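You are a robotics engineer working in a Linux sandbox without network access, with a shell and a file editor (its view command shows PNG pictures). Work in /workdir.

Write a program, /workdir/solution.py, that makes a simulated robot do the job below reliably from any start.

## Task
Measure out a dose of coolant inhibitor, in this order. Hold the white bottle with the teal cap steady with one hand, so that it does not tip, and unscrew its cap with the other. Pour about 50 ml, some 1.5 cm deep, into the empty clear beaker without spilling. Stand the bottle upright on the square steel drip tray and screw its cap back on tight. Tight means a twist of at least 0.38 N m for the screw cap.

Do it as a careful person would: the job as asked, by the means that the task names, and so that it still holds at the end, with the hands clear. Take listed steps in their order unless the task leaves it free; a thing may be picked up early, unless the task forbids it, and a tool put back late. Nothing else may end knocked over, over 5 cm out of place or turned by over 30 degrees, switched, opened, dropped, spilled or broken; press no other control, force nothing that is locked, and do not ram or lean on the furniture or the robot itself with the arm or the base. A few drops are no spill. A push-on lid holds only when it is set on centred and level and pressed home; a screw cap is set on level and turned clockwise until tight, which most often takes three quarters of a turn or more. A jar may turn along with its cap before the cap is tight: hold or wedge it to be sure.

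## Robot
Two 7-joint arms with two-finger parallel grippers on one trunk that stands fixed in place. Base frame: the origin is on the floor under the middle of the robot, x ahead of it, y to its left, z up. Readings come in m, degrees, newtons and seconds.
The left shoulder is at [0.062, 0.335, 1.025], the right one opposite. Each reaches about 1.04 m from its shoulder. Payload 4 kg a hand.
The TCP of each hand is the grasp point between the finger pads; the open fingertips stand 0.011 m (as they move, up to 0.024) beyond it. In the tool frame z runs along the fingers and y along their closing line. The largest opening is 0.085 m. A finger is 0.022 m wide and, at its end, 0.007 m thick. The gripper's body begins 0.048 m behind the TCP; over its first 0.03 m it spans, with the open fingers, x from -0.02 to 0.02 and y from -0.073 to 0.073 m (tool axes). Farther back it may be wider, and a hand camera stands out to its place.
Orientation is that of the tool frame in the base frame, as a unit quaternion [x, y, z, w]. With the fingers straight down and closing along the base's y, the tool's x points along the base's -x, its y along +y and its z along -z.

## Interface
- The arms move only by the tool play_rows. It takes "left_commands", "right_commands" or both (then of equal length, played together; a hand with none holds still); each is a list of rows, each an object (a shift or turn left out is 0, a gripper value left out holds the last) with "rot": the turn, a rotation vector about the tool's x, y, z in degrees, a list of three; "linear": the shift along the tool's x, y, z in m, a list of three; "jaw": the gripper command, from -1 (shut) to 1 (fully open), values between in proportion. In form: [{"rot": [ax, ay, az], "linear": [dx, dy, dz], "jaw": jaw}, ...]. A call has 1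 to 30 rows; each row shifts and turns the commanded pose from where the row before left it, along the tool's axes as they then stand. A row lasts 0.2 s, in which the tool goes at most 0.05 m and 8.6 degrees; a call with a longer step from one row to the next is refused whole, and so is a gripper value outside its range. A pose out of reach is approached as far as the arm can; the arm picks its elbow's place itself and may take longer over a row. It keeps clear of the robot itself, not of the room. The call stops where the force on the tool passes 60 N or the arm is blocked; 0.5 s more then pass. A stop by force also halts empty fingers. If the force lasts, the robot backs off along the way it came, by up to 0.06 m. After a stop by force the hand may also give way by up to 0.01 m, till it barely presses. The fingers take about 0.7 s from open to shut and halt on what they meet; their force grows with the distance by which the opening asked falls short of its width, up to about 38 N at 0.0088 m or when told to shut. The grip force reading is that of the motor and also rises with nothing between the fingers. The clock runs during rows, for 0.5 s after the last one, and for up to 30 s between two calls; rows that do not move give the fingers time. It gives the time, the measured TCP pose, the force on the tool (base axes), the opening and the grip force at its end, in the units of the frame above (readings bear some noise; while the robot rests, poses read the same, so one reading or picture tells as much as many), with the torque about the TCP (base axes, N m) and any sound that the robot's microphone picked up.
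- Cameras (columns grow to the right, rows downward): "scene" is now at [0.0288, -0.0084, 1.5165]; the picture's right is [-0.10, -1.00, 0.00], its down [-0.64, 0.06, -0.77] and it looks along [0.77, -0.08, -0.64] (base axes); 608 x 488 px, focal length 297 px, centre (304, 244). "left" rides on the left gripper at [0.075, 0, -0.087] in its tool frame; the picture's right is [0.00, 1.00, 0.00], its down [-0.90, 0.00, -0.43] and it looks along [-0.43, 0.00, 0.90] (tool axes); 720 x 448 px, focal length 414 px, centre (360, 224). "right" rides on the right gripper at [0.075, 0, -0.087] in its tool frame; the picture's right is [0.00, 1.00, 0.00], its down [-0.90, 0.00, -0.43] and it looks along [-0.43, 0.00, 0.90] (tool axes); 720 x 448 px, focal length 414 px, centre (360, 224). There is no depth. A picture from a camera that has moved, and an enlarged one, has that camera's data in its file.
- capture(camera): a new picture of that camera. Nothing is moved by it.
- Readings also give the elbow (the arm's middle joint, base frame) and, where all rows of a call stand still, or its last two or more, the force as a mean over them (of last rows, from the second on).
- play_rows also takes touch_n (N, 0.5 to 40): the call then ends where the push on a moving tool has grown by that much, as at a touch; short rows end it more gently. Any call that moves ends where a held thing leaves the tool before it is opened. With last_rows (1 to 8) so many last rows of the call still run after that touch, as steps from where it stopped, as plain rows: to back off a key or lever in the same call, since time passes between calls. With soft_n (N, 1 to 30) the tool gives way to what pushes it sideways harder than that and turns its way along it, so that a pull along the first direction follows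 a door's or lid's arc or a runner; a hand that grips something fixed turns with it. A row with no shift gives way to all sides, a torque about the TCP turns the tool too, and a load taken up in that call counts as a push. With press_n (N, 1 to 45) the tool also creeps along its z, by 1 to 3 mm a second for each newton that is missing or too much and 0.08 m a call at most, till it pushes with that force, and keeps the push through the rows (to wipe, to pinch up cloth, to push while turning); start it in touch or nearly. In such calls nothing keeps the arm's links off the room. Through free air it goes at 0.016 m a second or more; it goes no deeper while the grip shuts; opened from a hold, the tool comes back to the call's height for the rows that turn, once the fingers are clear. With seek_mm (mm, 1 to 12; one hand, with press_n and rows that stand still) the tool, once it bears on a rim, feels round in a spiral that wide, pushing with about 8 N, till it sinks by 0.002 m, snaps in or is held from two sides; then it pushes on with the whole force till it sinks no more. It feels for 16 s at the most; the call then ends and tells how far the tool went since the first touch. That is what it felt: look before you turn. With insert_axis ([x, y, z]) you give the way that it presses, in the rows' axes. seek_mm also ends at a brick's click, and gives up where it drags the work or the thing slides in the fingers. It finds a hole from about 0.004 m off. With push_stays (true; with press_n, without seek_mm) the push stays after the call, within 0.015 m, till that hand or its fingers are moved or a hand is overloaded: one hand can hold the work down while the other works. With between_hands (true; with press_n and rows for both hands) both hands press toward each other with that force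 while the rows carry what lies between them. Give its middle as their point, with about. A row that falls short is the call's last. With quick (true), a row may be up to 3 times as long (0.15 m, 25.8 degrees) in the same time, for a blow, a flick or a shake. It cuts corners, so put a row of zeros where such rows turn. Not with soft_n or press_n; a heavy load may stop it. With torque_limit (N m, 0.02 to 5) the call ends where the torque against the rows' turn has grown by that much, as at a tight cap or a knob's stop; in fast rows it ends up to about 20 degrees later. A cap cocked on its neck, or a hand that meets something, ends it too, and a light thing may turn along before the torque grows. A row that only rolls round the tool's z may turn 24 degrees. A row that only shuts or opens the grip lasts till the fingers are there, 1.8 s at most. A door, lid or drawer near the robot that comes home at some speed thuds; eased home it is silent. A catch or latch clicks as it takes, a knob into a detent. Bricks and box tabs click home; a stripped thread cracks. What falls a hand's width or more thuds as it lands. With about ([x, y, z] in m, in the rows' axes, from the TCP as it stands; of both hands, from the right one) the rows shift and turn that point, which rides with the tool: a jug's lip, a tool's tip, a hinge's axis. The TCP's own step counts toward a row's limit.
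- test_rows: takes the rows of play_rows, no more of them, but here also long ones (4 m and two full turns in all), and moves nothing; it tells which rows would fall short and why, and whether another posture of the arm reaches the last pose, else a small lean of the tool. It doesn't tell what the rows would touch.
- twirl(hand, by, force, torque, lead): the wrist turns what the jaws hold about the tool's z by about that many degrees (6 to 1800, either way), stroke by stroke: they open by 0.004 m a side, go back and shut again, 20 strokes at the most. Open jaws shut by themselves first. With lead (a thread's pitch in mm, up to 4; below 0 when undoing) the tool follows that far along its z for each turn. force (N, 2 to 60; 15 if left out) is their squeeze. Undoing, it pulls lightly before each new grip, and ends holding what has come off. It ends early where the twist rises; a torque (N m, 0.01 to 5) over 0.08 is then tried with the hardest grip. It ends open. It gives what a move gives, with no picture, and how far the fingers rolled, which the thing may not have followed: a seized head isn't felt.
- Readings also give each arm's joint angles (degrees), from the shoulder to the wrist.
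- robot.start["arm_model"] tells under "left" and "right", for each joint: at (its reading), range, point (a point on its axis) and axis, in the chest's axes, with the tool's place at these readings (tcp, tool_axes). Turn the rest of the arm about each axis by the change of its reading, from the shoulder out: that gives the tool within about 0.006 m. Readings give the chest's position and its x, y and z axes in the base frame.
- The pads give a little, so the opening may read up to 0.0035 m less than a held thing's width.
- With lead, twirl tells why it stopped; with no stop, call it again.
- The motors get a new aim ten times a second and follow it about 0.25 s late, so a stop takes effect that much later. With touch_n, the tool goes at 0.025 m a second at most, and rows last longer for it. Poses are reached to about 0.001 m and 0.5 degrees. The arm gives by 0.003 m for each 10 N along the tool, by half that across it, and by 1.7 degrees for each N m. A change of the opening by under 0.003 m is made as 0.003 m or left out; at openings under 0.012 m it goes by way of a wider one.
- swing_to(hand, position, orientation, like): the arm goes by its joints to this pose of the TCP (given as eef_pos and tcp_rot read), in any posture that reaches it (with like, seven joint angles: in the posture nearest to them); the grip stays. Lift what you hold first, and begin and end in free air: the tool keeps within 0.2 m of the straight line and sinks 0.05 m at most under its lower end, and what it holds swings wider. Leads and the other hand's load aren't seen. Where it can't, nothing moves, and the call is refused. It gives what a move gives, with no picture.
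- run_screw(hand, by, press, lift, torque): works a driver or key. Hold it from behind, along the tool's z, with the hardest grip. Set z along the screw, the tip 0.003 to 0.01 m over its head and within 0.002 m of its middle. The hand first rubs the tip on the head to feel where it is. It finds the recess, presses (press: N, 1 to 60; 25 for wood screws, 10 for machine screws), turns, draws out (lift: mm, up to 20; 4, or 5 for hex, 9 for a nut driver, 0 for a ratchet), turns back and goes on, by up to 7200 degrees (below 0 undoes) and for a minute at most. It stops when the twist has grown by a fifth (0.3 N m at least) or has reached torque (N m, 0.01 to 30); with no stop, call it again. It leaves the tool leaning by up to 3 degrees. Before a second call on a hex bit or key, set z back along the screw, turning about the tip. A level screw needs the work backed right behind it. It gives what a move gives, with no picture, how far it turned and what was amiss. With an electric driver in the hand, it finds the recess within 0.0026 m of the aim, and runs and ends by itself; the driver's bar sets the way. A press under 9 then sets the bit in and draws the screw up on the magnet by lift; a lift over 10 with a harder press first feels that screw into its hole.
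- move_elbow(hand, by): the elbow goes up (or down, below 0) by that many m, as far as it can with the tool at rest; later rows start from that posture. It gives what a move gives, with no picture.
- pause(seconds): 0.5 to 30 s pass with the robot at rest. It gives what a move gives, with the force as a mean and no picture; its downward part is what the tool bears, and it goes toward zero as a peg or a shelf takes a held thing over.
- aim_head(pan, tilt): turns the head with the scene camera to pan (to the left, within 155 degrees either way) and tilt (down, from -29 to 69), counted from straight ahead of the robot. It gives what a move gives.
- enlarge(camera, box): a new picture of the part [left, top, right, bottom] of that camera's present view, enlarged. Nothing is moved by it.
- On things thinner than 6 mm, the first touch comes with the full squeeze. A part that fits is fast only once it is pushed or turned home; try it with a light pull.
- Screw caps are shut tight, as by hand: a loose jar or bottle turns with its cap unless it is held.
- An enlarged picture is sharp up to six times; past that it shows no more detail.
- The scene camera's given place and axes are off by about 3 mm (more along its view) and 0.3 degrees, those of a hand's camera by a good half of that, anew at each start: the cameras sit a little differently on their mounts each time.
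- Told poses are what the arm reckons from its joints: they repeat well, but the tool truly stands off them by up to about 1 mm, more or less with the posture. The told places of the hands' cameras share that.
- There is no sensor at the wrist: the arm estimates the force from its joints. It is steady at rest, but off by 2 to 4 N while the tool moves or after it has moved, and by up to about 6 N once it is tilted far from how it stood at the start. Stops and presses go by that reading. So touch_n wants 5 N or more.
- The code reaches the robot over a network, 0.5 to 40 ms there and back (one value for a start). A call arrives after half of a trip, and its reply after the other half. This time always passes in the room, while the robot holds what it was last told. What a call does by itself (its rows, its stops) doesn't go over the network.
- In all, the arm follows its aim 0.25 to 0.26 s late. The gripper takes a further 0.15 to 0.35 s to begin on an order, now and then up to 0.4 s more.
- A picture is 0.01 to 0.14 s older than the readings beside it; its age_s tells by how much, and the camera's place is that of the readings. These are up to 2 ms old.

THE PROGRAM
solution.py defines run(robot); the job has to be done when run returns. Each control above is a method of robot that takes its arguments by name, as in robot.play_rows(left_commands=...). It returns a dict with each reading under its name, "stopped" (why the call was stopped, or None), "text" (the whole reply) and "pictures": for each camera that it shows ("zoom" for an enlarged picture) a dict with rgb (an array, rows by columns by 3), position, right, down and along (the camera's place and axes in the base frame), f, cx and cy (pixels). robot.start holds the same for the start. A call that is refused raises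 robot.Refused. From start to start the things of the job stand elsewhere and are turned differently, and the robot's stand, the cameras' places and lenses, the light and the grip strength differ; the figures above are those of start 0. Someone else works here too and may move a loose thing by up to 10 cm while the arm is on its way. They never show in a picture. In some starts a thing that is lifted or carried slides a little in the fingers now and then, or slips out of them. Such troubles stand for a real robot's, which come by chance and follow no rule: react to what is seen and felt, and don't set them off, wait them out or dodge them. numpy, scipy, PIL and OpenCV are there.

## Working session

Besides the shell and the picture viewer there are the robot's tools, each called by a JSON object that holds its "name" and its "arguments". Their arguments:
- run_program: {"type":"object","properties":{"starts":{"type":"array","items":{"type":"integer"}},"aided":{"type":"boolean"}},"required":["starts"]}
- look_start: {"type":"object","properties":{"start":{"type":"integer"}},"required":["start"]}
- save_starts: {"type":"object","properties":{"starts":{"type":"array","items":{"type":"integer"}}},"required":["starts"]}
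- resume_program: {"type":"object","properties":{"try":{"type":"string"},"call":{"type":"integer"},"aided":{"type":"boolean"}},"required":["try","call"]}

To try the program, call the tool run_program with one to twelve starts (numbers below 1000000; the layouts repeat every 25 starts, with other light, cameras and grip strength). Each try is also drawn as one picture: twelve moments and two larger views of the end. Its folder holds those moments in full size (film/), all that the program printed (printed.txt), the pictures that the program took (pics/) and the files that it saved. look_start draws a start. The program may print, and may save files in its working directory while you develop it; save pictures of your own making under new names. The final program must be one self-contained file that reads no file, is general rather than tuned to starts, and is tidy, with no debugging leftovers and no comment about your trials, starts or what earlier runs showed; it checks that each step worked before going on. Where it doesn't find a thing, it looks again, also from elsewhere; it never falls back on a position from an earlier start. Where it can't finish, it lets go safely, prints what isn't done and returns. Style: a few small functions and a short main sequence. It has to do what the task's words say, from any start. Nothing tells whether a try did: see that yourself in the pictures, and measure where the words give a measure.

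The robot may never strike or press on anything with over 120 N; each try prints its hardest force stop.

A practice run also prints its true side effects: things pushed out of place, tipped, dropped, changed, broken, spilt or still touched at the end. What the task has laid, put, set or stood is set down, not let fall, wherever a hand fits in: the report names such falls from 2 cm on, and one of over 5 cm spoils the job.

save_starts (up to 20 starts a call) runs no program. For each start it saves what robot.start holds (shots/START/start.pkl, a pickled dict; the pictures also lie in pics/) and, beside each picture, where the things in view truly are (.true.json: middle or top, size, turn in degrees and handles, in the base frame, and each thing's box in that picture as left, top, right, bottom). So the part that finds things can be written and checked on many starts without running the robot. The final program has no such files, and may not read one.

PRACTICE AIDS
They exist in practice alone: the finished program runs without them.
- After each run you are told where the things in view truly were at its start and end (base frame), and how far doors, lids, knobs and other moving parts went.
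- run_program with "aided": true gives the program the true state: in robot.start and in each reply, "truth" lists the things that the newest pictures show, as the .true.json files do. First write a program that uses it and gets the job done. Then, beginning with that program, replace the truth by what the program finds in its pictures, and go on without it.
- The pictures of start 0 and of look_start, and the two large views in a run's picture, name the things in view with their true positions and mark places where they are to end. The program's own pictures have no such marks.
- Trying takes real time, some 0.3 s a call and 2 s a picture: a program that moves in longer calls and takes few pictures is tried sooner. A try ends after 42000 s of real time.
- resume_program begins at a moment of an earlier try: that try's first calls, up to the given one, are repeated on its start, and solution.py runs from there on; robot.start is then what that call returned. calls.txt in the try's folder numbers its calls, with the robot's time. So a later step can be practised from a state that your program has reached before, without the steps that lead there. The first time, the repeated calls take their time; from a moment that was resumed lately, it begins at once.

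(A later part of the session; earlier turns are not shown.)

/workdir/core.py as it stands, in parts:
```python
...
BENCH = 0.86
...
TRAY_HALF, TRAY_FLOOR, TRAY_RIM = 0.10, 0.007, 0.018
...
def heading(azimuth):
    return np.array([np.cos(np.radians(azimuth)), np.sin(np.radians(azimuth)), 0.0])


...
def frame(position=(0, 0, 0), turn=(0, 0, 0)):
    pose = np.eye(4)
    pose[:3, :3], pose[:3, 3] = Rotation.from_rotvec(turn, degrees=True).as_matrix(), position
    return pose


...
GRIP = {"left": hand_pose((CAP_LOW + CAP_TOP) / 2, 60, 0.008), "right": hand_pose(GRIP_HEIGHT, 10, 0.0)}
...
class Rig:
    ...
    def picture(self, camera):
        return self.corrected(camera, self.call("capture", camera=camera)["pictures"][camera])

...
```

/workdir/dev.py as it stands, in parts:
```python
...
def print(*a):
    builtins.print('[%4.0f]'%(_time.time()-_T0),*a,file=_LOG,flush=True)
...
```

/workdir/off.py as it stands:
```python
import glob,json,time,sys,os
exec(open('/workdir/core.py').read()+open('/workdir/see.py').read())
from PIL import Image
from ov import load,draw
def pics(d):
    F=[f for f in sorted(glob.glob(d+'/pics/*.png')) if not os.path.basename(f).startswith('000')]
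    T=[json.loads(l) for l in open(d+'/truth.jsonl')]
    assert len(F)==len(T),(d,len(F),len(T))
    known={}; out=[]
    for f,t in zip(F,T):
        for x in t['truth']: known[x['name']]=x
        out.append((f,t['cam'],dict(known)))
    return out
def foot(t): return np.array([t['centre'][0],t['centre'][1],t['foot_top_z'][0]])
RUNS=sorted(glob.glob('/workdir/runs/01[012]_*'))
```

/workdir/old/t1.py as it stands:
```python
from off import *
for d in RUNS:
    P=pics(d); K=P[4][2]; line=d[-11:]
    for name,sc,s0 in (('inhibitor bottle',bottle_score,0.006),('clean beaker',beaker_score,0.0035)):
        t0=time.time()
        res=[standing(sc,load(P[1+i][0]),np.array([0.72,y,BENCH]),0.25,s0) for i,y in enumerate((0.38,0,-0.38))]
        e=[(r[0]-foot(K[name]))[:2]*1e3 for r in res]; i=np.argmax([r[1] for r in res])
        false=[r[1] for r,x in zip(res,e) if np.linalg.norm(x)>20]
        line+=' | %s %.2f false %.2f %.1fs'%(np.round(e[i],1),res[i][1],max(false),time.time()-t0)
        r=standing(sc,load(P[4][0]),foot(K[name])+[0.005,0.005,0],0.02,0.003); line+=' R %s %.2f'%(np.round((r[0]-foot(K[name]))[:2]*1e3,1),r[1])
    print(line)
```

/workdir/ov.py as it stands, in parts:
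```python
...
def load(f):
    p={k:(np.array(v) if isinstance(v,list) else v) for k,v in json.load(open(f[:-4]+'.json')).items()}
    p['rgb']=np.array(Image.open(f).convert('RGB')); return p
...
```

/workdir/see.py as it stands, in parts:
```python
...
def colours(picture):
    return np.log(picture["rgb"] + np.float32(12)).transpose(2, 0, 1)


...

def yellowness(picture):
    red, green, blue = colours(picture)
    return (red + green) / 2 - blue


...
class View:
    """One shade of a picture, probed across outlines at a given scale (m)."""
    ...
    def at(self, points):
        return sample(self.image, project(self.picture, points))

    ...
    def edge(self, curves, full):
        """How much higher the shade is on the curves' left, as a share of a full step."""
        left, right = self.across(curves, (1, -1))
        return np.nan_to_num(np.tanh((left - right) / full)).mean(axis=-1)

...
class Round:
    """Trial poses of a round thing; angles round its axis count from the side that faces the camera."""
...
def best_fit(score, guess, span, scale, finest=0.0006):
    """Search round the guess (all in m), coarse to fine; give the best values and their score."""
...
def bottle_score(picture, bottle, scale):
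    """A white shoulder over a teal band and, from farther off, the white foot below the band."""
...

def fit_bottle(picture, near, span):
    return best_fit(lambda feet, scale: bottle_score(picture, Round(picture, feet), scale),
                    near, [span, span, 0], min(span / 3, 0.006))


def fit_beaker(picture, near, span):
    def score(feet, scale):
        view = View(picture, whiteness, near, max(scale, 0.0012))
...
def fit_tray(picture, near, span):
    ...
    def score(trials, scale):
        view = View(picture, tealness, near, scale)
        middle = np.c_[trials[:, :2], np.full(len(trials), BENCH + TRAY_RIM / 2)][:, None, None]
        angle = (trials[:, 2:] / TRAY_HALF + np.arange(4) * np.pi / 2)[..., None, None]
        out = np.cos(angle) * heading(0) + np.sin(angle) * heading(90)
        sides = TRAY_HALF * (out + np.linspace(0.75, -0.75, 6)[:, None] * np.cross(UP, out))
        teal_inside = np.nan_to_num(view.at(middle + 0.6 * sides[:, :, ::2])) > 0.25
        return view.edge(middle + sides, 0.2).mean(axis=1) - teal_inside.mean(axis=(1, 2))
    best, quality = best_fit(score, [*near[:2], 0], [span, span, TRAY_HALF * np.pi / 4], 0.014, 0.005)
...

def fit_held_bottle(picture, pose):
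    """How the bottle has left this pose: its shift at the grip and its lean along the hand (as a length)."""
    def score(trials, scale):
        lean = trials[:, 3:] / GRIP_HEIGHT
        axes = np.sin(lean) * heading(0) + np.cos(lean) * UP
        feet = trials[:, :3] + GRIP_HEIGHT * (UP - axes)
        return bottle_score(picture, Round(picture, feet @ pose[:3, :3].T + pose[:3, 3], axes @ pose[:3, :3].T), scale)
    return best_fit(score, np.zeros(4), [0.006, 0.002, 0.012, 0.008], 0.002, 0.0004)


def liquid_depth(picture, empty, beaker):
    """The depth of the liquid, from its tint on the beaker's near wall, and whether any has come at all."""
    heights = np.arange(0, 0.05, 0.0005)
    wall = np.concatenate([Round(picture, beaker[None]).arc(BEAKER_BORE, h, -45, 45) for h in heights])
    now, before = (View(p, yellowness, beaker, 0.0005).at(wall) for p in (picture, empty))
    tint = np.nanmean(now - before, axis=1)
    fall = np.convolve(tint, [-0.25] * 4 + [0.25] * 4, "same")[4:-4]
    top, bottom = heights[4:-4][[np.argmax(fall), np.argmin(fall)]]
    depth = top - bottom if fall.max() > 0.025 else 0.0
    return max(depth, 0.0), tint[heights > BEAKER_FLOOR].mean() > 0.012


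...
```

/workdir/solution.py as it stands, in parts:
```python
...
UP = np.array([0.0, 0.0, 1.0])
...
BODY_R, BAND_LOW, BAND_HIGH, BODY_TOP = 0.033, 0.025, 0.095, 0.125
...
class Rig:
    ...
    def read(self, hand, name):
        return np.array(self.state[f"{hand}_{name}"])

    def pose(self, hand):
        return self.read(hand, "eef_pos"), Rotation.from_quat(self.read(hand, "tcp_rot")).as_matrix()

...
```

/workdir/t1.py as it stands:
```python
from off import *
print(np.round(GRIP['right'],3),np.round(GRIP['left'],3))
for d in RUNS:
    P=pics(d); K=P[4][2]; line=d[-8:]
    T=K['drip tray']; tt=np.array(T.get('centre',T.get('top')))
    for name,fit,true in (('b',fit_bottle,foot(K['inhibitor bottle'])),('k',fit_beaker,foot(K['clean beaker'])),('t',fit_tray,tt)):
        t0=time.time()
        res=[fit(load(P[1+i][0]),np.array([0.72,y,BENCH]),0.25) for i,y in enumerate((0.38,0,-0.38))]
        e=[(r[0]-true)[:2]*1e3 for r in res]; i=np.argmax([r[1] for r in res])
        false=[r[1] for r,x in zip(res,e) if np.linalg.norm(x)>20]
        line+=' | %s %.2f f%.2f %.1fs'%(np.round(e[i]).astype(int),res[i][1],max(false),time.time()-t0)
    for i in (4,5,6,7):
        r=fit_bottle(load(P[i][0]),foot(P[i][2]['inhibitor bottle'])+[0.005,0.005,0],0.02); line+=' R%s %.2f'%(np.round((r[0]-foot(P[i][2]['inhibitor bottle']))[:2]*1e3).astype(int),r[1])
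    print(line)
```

View /workdir/v/m.png

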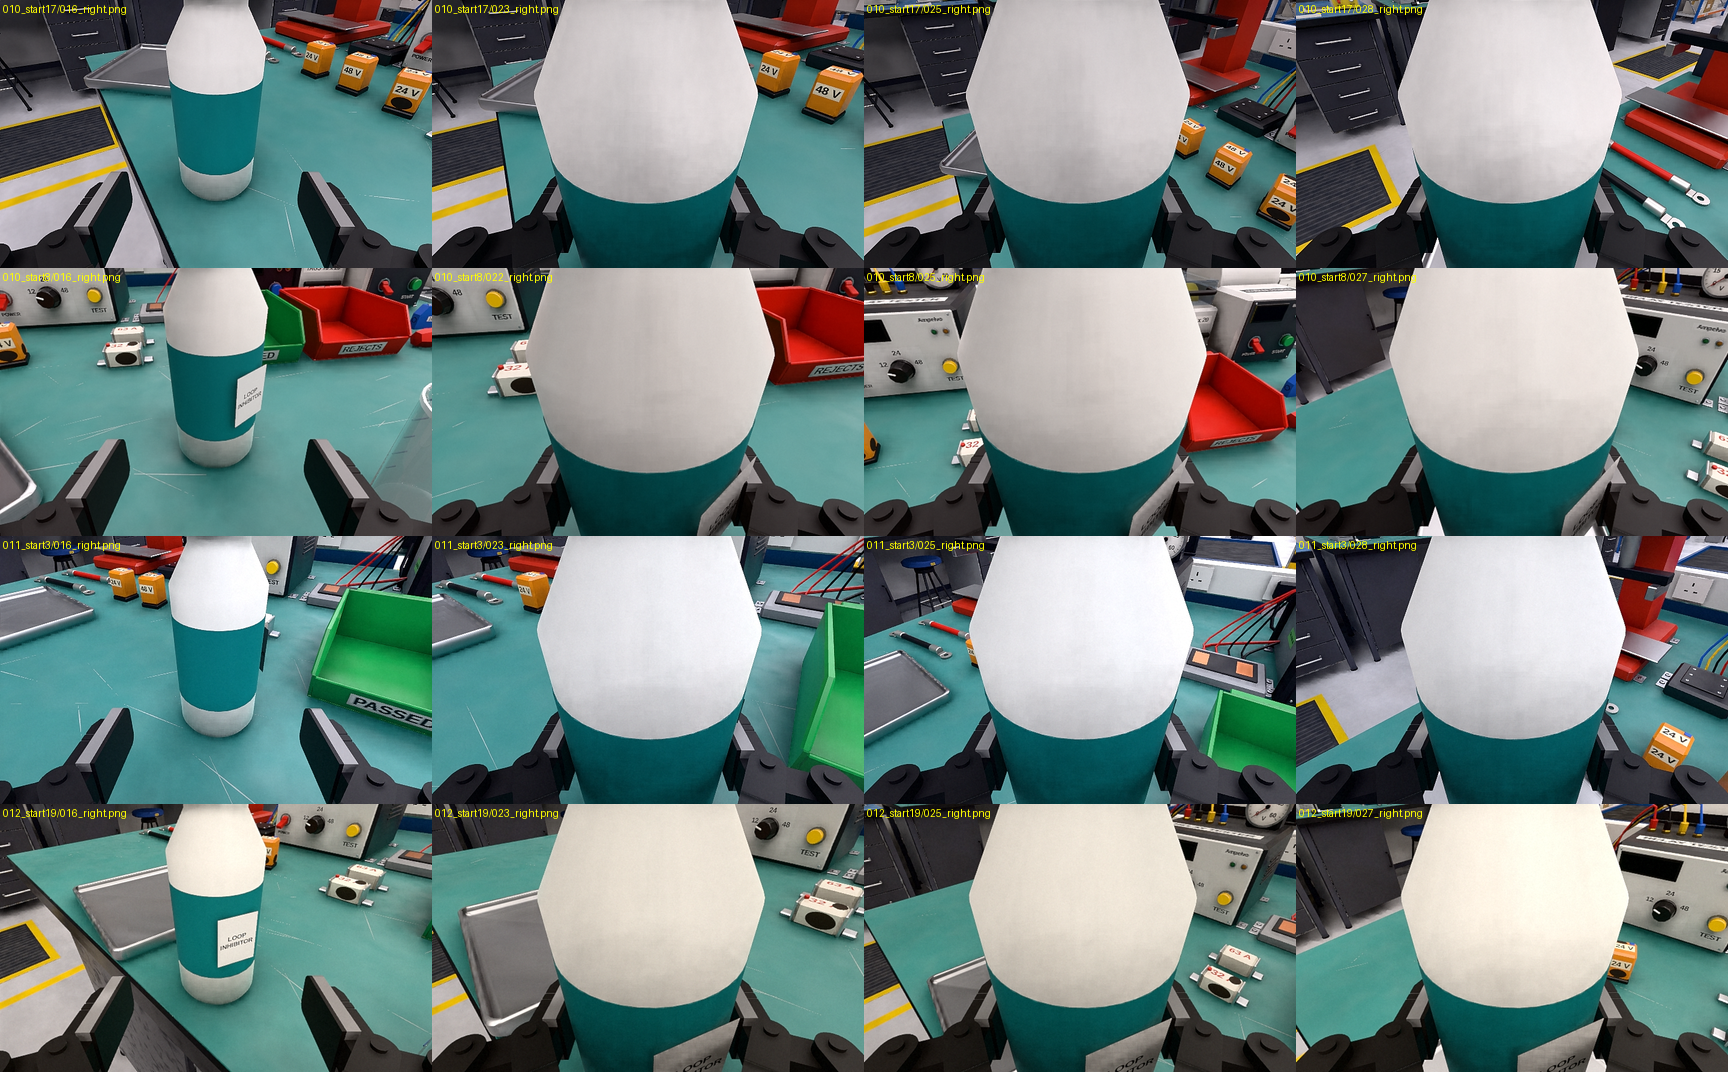

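```bash
cd /workdir && python - <<'E'
s=open('see.py').read()
s=s.replace('''def fit_bottle(picture, near, span):
    return best_fit(lambda feet, scale: bottle_score(picture, Round(picture, feet), scale),
                    near, [span, span, 0], min(span / 3, 0.006))
''','''def fit_bottle(picture, near, span):
    """From close by the height is fitted too, as the camera's own error then counts."""
    close = np.linalg.norm(picture["position"] - near) < 0.4
    best, quality = best_fit(lambda feet, scale: bottle_score(picture, Round(picture, feet), scale),
                             near, [span, span, 0.004 * close], 0.004 if close else 0.006)
    return np.array([*best[:2], near[2]]), quality
''')
s=s.replace('''def yellowness(''','''def colourfulness(picture):
    return np.ptp(colours(picture), axis=0)


def yellowness(''')
s=s.replace('''view = View(picture, tealness, near, scale)
        middle = np.c_[trials[:, :2], np.full(len(trials), BENCH + TRAY_RIM / 2)]''','''view = View(picture, colourfulness, near, scale)
        middle = np.c_[trials[:, :2], np.full(len(trials), BENCH + 0.8 * TRAY_RIM)]''')
s=s.replace('''        teal_inside = np.nan_to_num(view.at(middle + 0.6 * sides[:, :, ::2])) > 0.25
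        return view.edge(middle + sides, 0.2).mean(axis=1) - teal_inside.mean(axis=(1, 2))''','''        coloured_inside = view.at(middle + 0.6 * sides[:, :, ::2]) > 0.3
        return view.edge(middle + sides, 0.2).mean(axis=1) - coloured_inside.mean(axis=(1, 2))''')
open('see.py','w').write(s)
E
python t1.py | tail -25 | cut -d'|' -f1,4; cat > t2.py <<'E'
from off import *
import pickle
S=pickle.load(open('shots/0/start.pkl','rb'))
def cam(p):
    T=np.eye(4); T[:3,:3]=np.c_[p['right'],p['down'],p['along']]; T[:3,3]=p['position']; return T
T0=frame(S['right_eef_pos'],Rotation.from_quat(S['right_tcp_rot']).as_rotvec(degrees=True))
C=np.linalg.inv(cam(S['pictures']['right']))@T0
for d in RUNS:
    P=pics(d); line=d[-8:]; ref=None
    for f,c,K in P[8:13]:
        if c!='right': continue
        p=load(f); pose=cam(p)@C@np.linalg.inv(GRIP['right']); t0=time.time()
        r,q=fit_held_bottle(p,pose); dt=time.time()-t0
        b=K['inhibitor bottle']; c=(np.linalg.inv(pose)@np.r_[b['centre'],1])[:3]-[0,0,.085]
        if ref is None: ref=r; c0=c; line+=' ref %s %.2f %.2fs'%(np.round(r*1e3,1),q,dt); continue
        e=(r-ref)*1e3; line+=' |%.0f %.0f %.0f %.1f° q%.2f (%.0f %.0f %d°)'%(e[0],e[1],e[2],e[3]/65*57.3,q,(c-c0)[0]*1e3,(c-c0)[2]*1e3,b['tilt'])
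    print(line)
E
python t2.py
```

```text
0_start1 | [7 0] 0.98 f0.07 0.9s R[ 1 -1] 0.93 R[ 1 -1] 0.91 R[ 1 -1] 0.94 R[2 0] 0.95
_start11 | [ 0 -7] 0.95 f0.26 0.9s R[-2 -1] 0.91 R[-2 -1] 0.91 R[-2 -1] 0.89 R[-2 -1] 0.95
_start17 | [4 6] 0.96 f0.13 1.0s R[2 3] 0.96 R[1 3] 0.94 R[2 3] 0.92 R[2 3] 0.94
0_start8 | [-8 -8] 0.90 f0.21 0.9s R[-3  1] 0.88 R[-3  1] 0.91 R[-3  1] 0.89 R[-2  1] 0.90
_start10 | [ 5 -1] 0.93 f0.25 0.9s R[ 3 -2] 0.81 R[ 3 -2] 0.89 R[ 3 -1] 0.88 R[ 3 -1] 0.91
_start12 | [10 -5] 0.96 f0.25 0.8s R[3 0] 0.93 R[3 0] 0.93 R[3 1] 0.94 R[3 1] 0.94
_start13 | [-11  -2] 0.91 f0.24 0.9s R[-4  0] 0.89 R[-3  0] 0.91 R[-3  0] 0.87 R[-3  0] 0.86
1_start2 | [1 1] 0.90 f0.09 0.9s R[0 0] 0.89 R[0 0] 0.92 R[0 0] 0.89 R[0 0] 0.87
_start25 | [-7  1] 0.72 f0.23 0.9s R[1 1] 0.91 R[1 1] 0.95 R[0 1] 0.97 R[1 0] 0.93
1_start3 | [9 6] 0.99 f0.28 1.0s R[ 2 -1] 0.94 R[ 3 -1] 0.95 R[ 3 -1] 0.94 R[3 0] 0.94
1_start4 | [3 3] 0.97 f0.29 0.9s R[-3 -4] 0.92 R[-2 -4] 0.93 R[-2 -3] 0.90 R[-2 -3] 0.91
1_start5 | [ 5 -1] 0.71 f0.10 0.9s R[0 1] 0.93 R[0 1] 0.97 R[-1  1] 0.93 R[0 1] 0.93
1_start6 | [-2 -4] 0.78 f0.10 0.9s R[0 2] 0.93 R[0 2] 0.95 R[0 3] 0.92 R[0 2] 0.97
1_start7 | [-9 -1] 0.86 f0.26 0.8s R[1 1] 0.93 R[1 1] 0.88 R[0 0] 0.92 R[0 0] 0.93
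1_start9 | [-10  -6] 0.91 f0.22 0.8s R[ 0 -1] 0.88 R[ 0 -1] 0.91 R[ 0 -1] 0.86 R[ 0 -1] 0.91
_start14 | [-5  2] 0.99 f0.30 0.9s R[-1 -1] 0.90 R[0 0] 0.91 R[0 0] 0.93 R[0 1] 0.95
_start15 | [ 0 -2] 0.97 f0.27 1.0s R[-2 -4] 0.86 R[-1 -4] 0.92 R[-1 -3] 0.89 R[-1 -3] 0.90
_start16 | [-6  4] 0.97 f0.26 0.9s R[4 1] 0.93 R[4 1] 0.93 R[4 1] 0.90 R[5 2] 0.91
_start18 | [-4 -7] 0.77 f0.31 0.8s R[0 1] 0.92 R[0 0] 0.94 R[0 0] 0.93 R[0 0] 0.90
_start19 | [-5  4] 0.92 f0.10 0.8s R[1 1] 0.88 R[1 1] 0.91 R[1 2] 0.88 R[1 2] 0.89
_start20 | [4 5] 0.77 f0.10 0.7s R[-2 -1] 0.85 R[-1  0] 0.92 R[-1  0] 0.92 R[-1  0] 0.92
_start21 | [-4  1] 0.98 f0.28 0.8s R[-1  0] 0.79 R[-1  0] 0.90 R[-1  0] 0.90 R[-1  1] 0.93
_start22 | [3 1] 0.98 f0.14 0.8s R[ 1 -1] 0.91 R[2 0] 0.96 R[1 0] 0.92 R[2 0] 0.95
_start23 | [-1  1] 0.97 f0.26 0.8s R[-2  0] 0.93 R[-2  0] 0.90 R[-2  0] 0.90 R[-2  0] 0.88
_start24 | [-11  -5] 0.97 f0.20 0.9s R[1 0] 0.95 R[1 0] 0.95 R[2 2] 0.91 R[2 1] 0.91
0_start1 ref [ 0.2 -0.7  0.2  0.9] 0.94 0.19s |-1 -0 -0 0.6° q0.92 (-0 1 1°) |-0 -0 0 0.2° q0.93 (-0 0 0°) |-0 -0 0 0.2° q0.95 (-0 -0 0°) |0 -0 0 -0.2° q0.94 (-0 0 0°)
_start11 ref [ 1.7 -0.1  0.9 -1.1] 0.93 0.19s |-2 0 -0 2.2° q0.94 (0 -0 1°) |-2 0 -0 2.0° q0.92 (-1 -0 0°) |-2 0 -0 2.4° q0.92 (-0 0 0°) |2 -0 0 -1.8° q0.83 (-0 0 0°)
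_start17 ref [ 2.1  1.2 -3.3  1.7] 0.94 0.18s |-0 0 -0 0.5° q0.95 (0 -0 0°) |1 0 0 -0.5° q0.84 (0 0 1°) |0 0 0 -0.1° q0.88 (1 1 1°) |-0 0 0 0.2° q0.91 (0 0 0°)
0_start8 ref [-1.   0.2  2.8 -0.6] 0.87 0.19s |1 0 -0 -0.6° q0.84 (-0 0 0°) |1 0 -0 -0.4° q0.90 (-0 -0 0°) |1 0 -0 -0.6° q0.87 (-0 -0 0°) |1 -0 0 -0.4° q0.86 (-0 0 0°)
_start10 ref [ 4.7 -1.2  0.5 -2.1] 0.84 0.19s |-1 0 -0 1.5° q0.88 (-0 -0 0°) |-1 0 -6 -4.0° q0.82 (-2 -7 4°) |-3 0 -6 -1.3° q0.88 (-3 -7 4°) |-3 0 -7 -1.1° q0.86 (-2 -6 4°)
_start12 ref [ 2.   0.3 -2.8  1.8] 0.93 0.17s |0 0 0 -0.3° q0.93 (-0 0 1°) |2 0 0 -1.8° q0.91 (0 0 0°) |0 0 0 -0.3° q0.94 (-0 -0 0°) |-0 0 0 0.1° q0.93 (0 -0 0°)
_start13 ref [-2.8  1.5 -1.5  0.9] 0.87 0.17s |0 0 0 -0.5° q0.88 (1 -0 0°) |0 0 0 -0.1° q0.91 (0 -0 0°) |0 0 0 -0.1° q0.93 (0 -0 1°) |-0 0 -0 0.2° q0.89 (1 -1 0°)
1_start2 ref [ 1.9  0.6  1.1 -1.6] 0.83 0.18s |-1 0 -0 1.3° q0.84 (-0 -0 0°) |-0 0 0 0.4° q0.87 (0 0 0°) |-0 0 0 0.4° q0.90 (-1 -0 0°) |-1 0 -0 1.1° q0.92 (0 0 0°)
_start25 ref [0.2 1.4 1.1 1.1] 0.91 0.18s |0 0 0 -0.4° q0.93 (-0 -0 1°) |-0 0 -0 0.2° q0.94 (-0 -0 0°) |4 0 0 -3.9° q0.87 (-0 -0 0°) |4 0 0 -3.7° q0.86 (-0 -0 0°)
1_start3 ref [ 2.3  0.2 -2.9  1.3] 0.94 0.17s |0 0 0 -0.1° q0.93 (0 0 1°) |-0 0 0 0.1° q0.90 (0 -0 0°) |0 0 0 -0.2° q0.94 (-0 0 0°) |0 0 0 -0.3° q0.95 (0 -0 0°)
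1_start4 ref [-3.  -0.2  2.1  0.9] 0.91 0.17s |12 2 -10 3.0° q0.12 (8 -115 0°) |11 4 -6 6.2° q0.15 (3 -115 3°) |-4 0 7 -5.9° q0.16 (-14 -111 6°) |-7 -0 7 -3.9° q0.15 (-15 -111 6°)
1_start5 ref [-0.7  2.1  0.5  2.1] 0.93 0.17s |1 0 0 -1.1° q0.93 (0 0 1°) |1 0 0 -1.0° q0.95 (1 -0 0°) |4 0 1 -4.6° q0.85 (1 -0 0°) |1 -0 0 -0.7° q0.93 (1 -0 0°)
1_start6 ref [ 1.2  0.8 -0.6 -0.4] 0.95 0.19s |2 -0 -13 -5.2° q0.17 (1 -39 0°) |4 -1 -7 -9.1° q0.18 (1 -39 0°) |4 0 -10 -9.0° q0.16 (1 -39 0°) |3 0 -11 -8.0° q0.15 (0 -39 0°)
1_start7 ref [ 0.8 -0.3 -1.7  1.3] 0.93 0.18s |5 -2 -7 -9.3° q0.14 (4 -50 0°) |-10 -2 2 -0.2° q0.16 (3 -50 0°) |4 -1 -10 -5.9° q0.14 (2 -49 0°) |4 -0 -10 -5.0° q0.15 (1 -49 0°)
1_start9 ref [ 1.7  0.5 -0.9 -1.4] 0.85 0.18s |0 -0 -0 -1.5° q0.84 (-1 0 0°) |-3 -0 -1 0.3° q0.92 (-2 -1 1°) |-4 -0 -5 0.0° q0.89 (-3 -4 2°) |-4 -0 -5 -0.6° q0.88 (-2 -4 2°)
_start14 ref [ 0.4  0.5 -3.1  1.6] 0.94 0.20s |3 0 1 -3.3° q0.90 (-0 0 0°)
_start15 ref [-2.9 -0.9 -0.2  0.9] 0.88 0.19s |-1 -0 0 0.5° q0.92 (-1 -0 0°) |-0 -0 0 0.1° q0.87 (0 -0 0°) |-0 0 0 0.2° q0.93 (-0 -0 0°) |-0 0 0 0.2° q0.94 (1 -0 0°)
_start16 ref [ 4.1 -0.4 -2.8  0.5] 0.91 0.19s |-0 0 0 0.3° q0.94 (-0 -1 0°) |-0 0 0 0.1° q0.90 (-0 0 0°) |-0 0 0 0.2° q0.93 (-0 0 0°) |-0 0 0 0.3° q0.94 (-0 -0 0°)
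_start18 ref [-0.6  0.2  0.8  1. ] 0.88 0.18s |1 0 0 -1.0° q0.87 (-0 0 0°) |-1 -0 -0 -0.1° q0.94 (-1 -1 0°) |2 -0 0 -2.8° q0.90 (-1 -1 0°) |2 -0 0 -2.8° q0.89 (-1 -0 0°)
_start19 ref [ 3.6 -0.2 -1.9 -1.2] 0.86 0.19s |-1 0 -0 0.9° q0.90 (-0 0 1°) |-1 0 -0 0.9° q0.89 (-1 0 1°) |0 0 0 -0.1° q0.89 (-0 0 1°) |0 0 -0 0.1° q0.88 (0 -0 0°)
_start20 ref [ 0.3  1.  -1.8 -0.1] 0.89 0.18s |-0 0 0 0.0° q0.86 (1 -0 0°) |-1 -0 -0 1.0° q0.86 (0 -0 0°) |-2 -0 -2 0.2° q0.92 (-1 -1 1°) |-3 -0 -2 1.0° q0.91 (-2 -2 1°)
_start21 ref [1.2 1.5 1.1 0.9] 0.92 0.20s |0 0 0 -0.1° q0.91 (0 -0 0°) |0 0 0 -0.3° q0.89 (0 -0 0°) |1 -0 -3 -3.7° q0.93 (-2 -4 3°) |-1 -0 -3 -2.4° q0.89 (-1 -4 3°)
_start22 ref [ 1.4  0.4 -3.1  0.9] 0.95 0.19s |0 0 0 -0.2° q0.95 (-0 -1 0°) |0 0 0 0.0° q0.91 (-0 -0 0°) |0 0 0 0.0° q0.94 (0 0 0°) |-0 -0 0 0.4° q0.94 (-0 0 0°)
_start23 ref [ 1.9  1.2 -0.1 -1.6] 0.83 0.20s |-1 -0 -0 1.3° q0.83 (-0 -0 0°) |-1 -0 -0 1.3° q0.89 (-0 -0 0°) |-1 -0 -0 1.3° q0.92 (-1 0 0°) |-1 -0 0 1.3° q0.93 (-1 0 0°)
_start24 ref [ 1.2  0.4 -2.7  0.8] 0.90 0.20s |-0 0 0 0.1° q0.85 (-1 -0 0°) |-1 0 0 0.8° q0.90 (-0 0 1°) |-0 0 -0 0.2° q0.94 (-0 -0 1°) |0 -0 0 -0.1° q0.93 (0 -0 0°)
```

```bash
cd /workdir && python - <<'E'
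s=open('see.py').read()
a=s.index('def fit_held_bottle'); b=s.index('def liquid_depth')
s=s[:a]+'''def fit_held_bottle(picture, pose):
    """The bottle near this pose, shifted and leant along the hand, as it can slide between the pads."""
    pivot, lever = BODY_TOP - 0.007, 0.02

    def placed(trials):
        lean = trials[:, 3:] / lever
        axes = np.sin(lean) * heading(0) + np.cos(lean) * UP
        return trials[:, :3] + pivot * (UP - axes), axes

    def score(trials, scale):
        feet, axes = (v @ pose[:3, :3].T for v in placed(trials))
        return bottle_score(picture, Round(picture, feet + pose[:3, 3], axes), scale)
    best, quality = best_fit(score, np.zeros(4), [0.01, 0.002, 0.014, 0.002], 0.002, 0.0003)
    return frame(placed(best[None])[0][0], (0, np.degrees(best[3] / lever), 0)), quality


'''+s[b:]
open('see.py','w').write(s)
s=open('t2.py').read()
s=s.replace("r,q=fit_held_bottle(p,pose); dt=time.time()-t0","M,q=fit_held_bottle(p,pose); dt=time.time()-t0; r=np.r_[(M@[0,0,.085,1])[:3]-[0,0,.085],np.arcsin(M[0,2])*.065]")
open('t2.py','w').write(s)
E
python t2.py
```

```text
0_start1 ref [ 0.2 -0.7  0.2  1.4] 0.93 0.16s |-0 -0 -0 0.2° q0.91 (-0 1 1°) |0 -0 0 0.0° q0.93 (-0 0 0°) |-0 -0 0 0.0° q0.93 (-0 -0 0°) |-0 -0 0 0.2° q0.93 (-0 0 0°)
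_start11 ref [ 0.2 -0.1  0.6  1. ] 0.93 0.15s |-0 0 -0 0.4° q0.92 (0 -0 1°) |0 0 0 0.0° q0.91 (-1 -0 0°) |-0 0 0 0.4° q0.90 (-0 0 0°) |-0 -0 0 0.5° q0.93 (-0 0 0°)
_start17 ref [ 2.6  1.2 -3.2  1.6] 0.93 0.13s |0 -0 -0 -0.5° q0.93 (0 -0 0°) |0 0 -0 -0.4° q0.83 (0 0 1°) |0 0 0 0.0° q0.87 (1 1 1°) |0 0 0 0.0° q0.90 (0 0 0°)
0_start8 ref [-1.5  0.2  2.6  0.2] 0.86 0.14s |-0 0 -0 0.5° q0.84 (-0 0 0°) |-0 0 -0 0.7° q0.90 (-0 -0 0°) |-1 0 -0 0.9° q0.88 (-0 -0 0°) |-0 -0 -0 0.9° q0.86 (-0 0 0°)
_start10 ref [ 2.1 -1.2  0.1  1.4] 0.84 0.14s |0 0 -0 -0.2° q0.86 (-0 -0 0°) |-2 0 -6 -3.9° q0.81 (-2 -7 4°) |-2 0 -6 -4.3° q0.84 (-3 -7 4°) |-2 0 -6 -3.9° q0.82 (-2 -6 4°)
_start12 ref [ 2.4  0.3 -2.7  1.8] 0.92 0.14s |0 0 0 -0.4° q0.92 (-0 0 1°) |0 0 0 0.0° q0.90 (0 0 0°) |0 0 0 0.0° q0.93 (-0 -0 0°) |-0 0 0 0.2° q0.92 (0 -0 0°)
_start13 ref [-2.9  1.5 -1.6  1.6] 0.85 0.14s |1 0 0 -1.1° q0.86 (1 -0 0°) |0 0 0 -0.5° q0.89 (0 -0 0°) |0 0 0 -0.4° q0.90 (0 -0 1°) |0 0 -0 -0.7° q0.86 (1 -1 0°)
1_start2 ref [-0.4  0.6  0.8  1.6] 0.83 0.15s |0 0 0 -0.4° q0.82 (-0 -0 0°) |0 0 0 -0.2° q0.87 (0 0 0°) |0 0 0 -0.2° q0.91 (-1 -0 0°) |0 0 0 -0.2° q0.90 (0 0 0°)
_start25 ref [0.7 1.4 0.9 1. ] 0.88 0.15s |-0 0 0 0.0° q0.91 (-0 -0 1°) |-0 0 0 0.5° q0.92 (-0 -0 0°) |-0 0 0 0.2° q0.92 (-0 -0 0°) |-0 0 0 0.2° q0.91 (-0 -0 0°)
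1_start3 ref [ 2.6  0.2 -2.9  1.4] 0.92 0.15s |-0 -0 -0 0.4° q0.91 (0 0 1°) |0 0 0 -0.2° q0.89 (0 -0 0°) |0 -0 -0 -0.2° q0.93 (-0 0 0°) |0 -0 0 -0.4° q0.94 (0 -0 0°)
1_start4 ref [-2.7 -0.2  2.1  0.8] 0.89 0.15s |-11 1 15 1.4° q0.22 (8 -115 0°) |10 0 -17 -13.4° q0.20 (3 -115 3°) |-11 0 6 1.6° q0.20 (-14 -111 6°) |-11 1 6 2.1° q0.19 (-15 -111 6°)
1_start5 ref [0.3 2.1 0.6 1.4] 0.91 0.14s |0 0 -0 -0.2° q0.92 (0 0 1°) |0 0 -0 -0.2° q0.93 (1 -0 0°) |0 0 -0 -0.4° q0.91 (1 -0 0°) |-0 -0 0 0.2° q0.90 (1 -0 0°)
1_start6 ref [ 0.4  0.8 -0.8  1. ] 0.94 0.15s |1 0 -15 -4.7° q0.16 (1 -39 0°) |1 -1 -7 -11.1° q0.20 (1 -39 0°) |-0 0 -11 -6.6° q0.15 (1 -39 0°) |3 -0 -11 -10.2° q0.13 (0 -39 0°)
1_start7 ref [ 1.3 -0.4 -1.6  1. ] 0.92 0.13s |2 -4 -11 -14.9° q0.14 (4 -50 0°) |-11 -2 1 1.4° q0.17 (3 -50 0°) |2 -1 -10 -6.8° q0.13 (2 -49 0°) |3 -0 -10 -8.1° q0.14 (1 -49 0°)
1_start9 ref [-0.1  0.5 -1.2  1.2] 0.86 0.15s |-1 -0 -0 -0.4° q0.86 (-1 0 0°) |-2 -0 -1 -0.5° q0.90 (-2 -1 1°) |-3 -0 -4 -2.0° q0.86 (-3 -4 2°) |-3 -0 -4 -2.7° q0.85 (-2 -4 2°)
_start14 ref [ 0.9  0.5 -3.1  1.6] 0.92 0.15s |0 0 -0 -0.2° q0.91 (-0 0 0°)
_start15 ref [-2.7 -0.9 -0.2  1. ] 0.86 0.16s |-0 0 -0 0.4° q0.90 (-1 -0 0°) |0 0 0 0.0° q0.86 (0 -0 0°) |0 0 0 0.0° q0.92 (-0 -0 0°) |0 0 0 0.0° q0.92 (1 -0 0°)
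_start16 ref [ 4.  -0.4 -2.8  0.8] 0.89 0.15s |-0 0 0 0.4° q0.93 (-0 -1 0°) |0 0 0 0.0° q0.89 (-0 0 0°) |-0 0 0 0.2° q0.92 (-0 0 0°) |0 0 0 0.0° q0.93 (-0 -0 0°)
_start18 ref [-0.1  0.2  0.8  0.8] 0.86 0.15s |-1 0 -0 0.9° q0.86 (-0 0 0°) |-1 -0 -0 0.2° q0.93 (-1 -1 0°) |-1 -0 -0 0.2° q0.92 (-1 -1 0°) |-1 -0 -0 0.4° q0.91 (-1 -0 0°)
_start19 ref [ 1.7 -0.2 -2.2  1.6] 0.87 0.15s |-0 0 0 0.2° q0.89 (-0 0 1°) |0 0 -0 -0.2° q0.87 (-1 0 1°) |-0 0 -0 0.2° q0.90 (-0 0 1°) |-0 0 -0 0.5° q0.90 (0 -0 0°)
_start20 ref [-0.7  1.  -2.   1.6] 0.87 0.15s |0 0 -0 -0.2° q0.84 (1 -0 0°) |0 -0 0 -0.5° q0.83 (0 -0 0°) |-1 -0 -2 -1.1° q0.89 (-1 -1 1°) |-2 -0 -2 -0.5° q0.88 (-2 -2 1°)
_start21 ref [1.4 1.5 1.1 1. ] 0.90 0.15s |-0 0 -0 0.2° q0.88 (0 -0 0°) |0 0 -0 -0.4° q0.87 (0 -0 0°) |-2 -0 -3 -2.3° q0.91 (-2 -4 3°) |-1 -0 -3 -2.9° q0.86 (-1 -4 3°)
_start22 ref [ 1.2  0.4 -3.2  1.6] 0.94 0.15s |0 0 0 -0.4° q0.94 (-0 -1 0°) |0 0 0 -0.4° q0.89 (-0 -0 0°) |0 0 0 -0.2° q0.92 (0 0 0°) |-0 0 0 0.2° q0.92 (-0 0 0°)
_start23 ref [-0.6  1.1 -0.5  2.2] 0.86 0.15s |0 0 0 -0.5° q0.83 (-0 -0 0°) |1 0 0 -0.9° q0.89 (-0 -0 0°) |0 0 0 -0.7° q0.91 (-1 0 0°) |1 0 0 -0.9° q0.92 (-1 0 0°)
_start24 ref [ 1.1  0.4 -2.7  1.4] 0.89 0.15s |-0 0 -0 0.2° q0.84 (-1 -0 0°) |0 0 0 -0.2° q0.89 (-0 0 1°) |0 0 0 -0.4° q0.93 (-0 -0 1°) |0 -0 0 0.2° q0.91 (0 -0 0°)
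```

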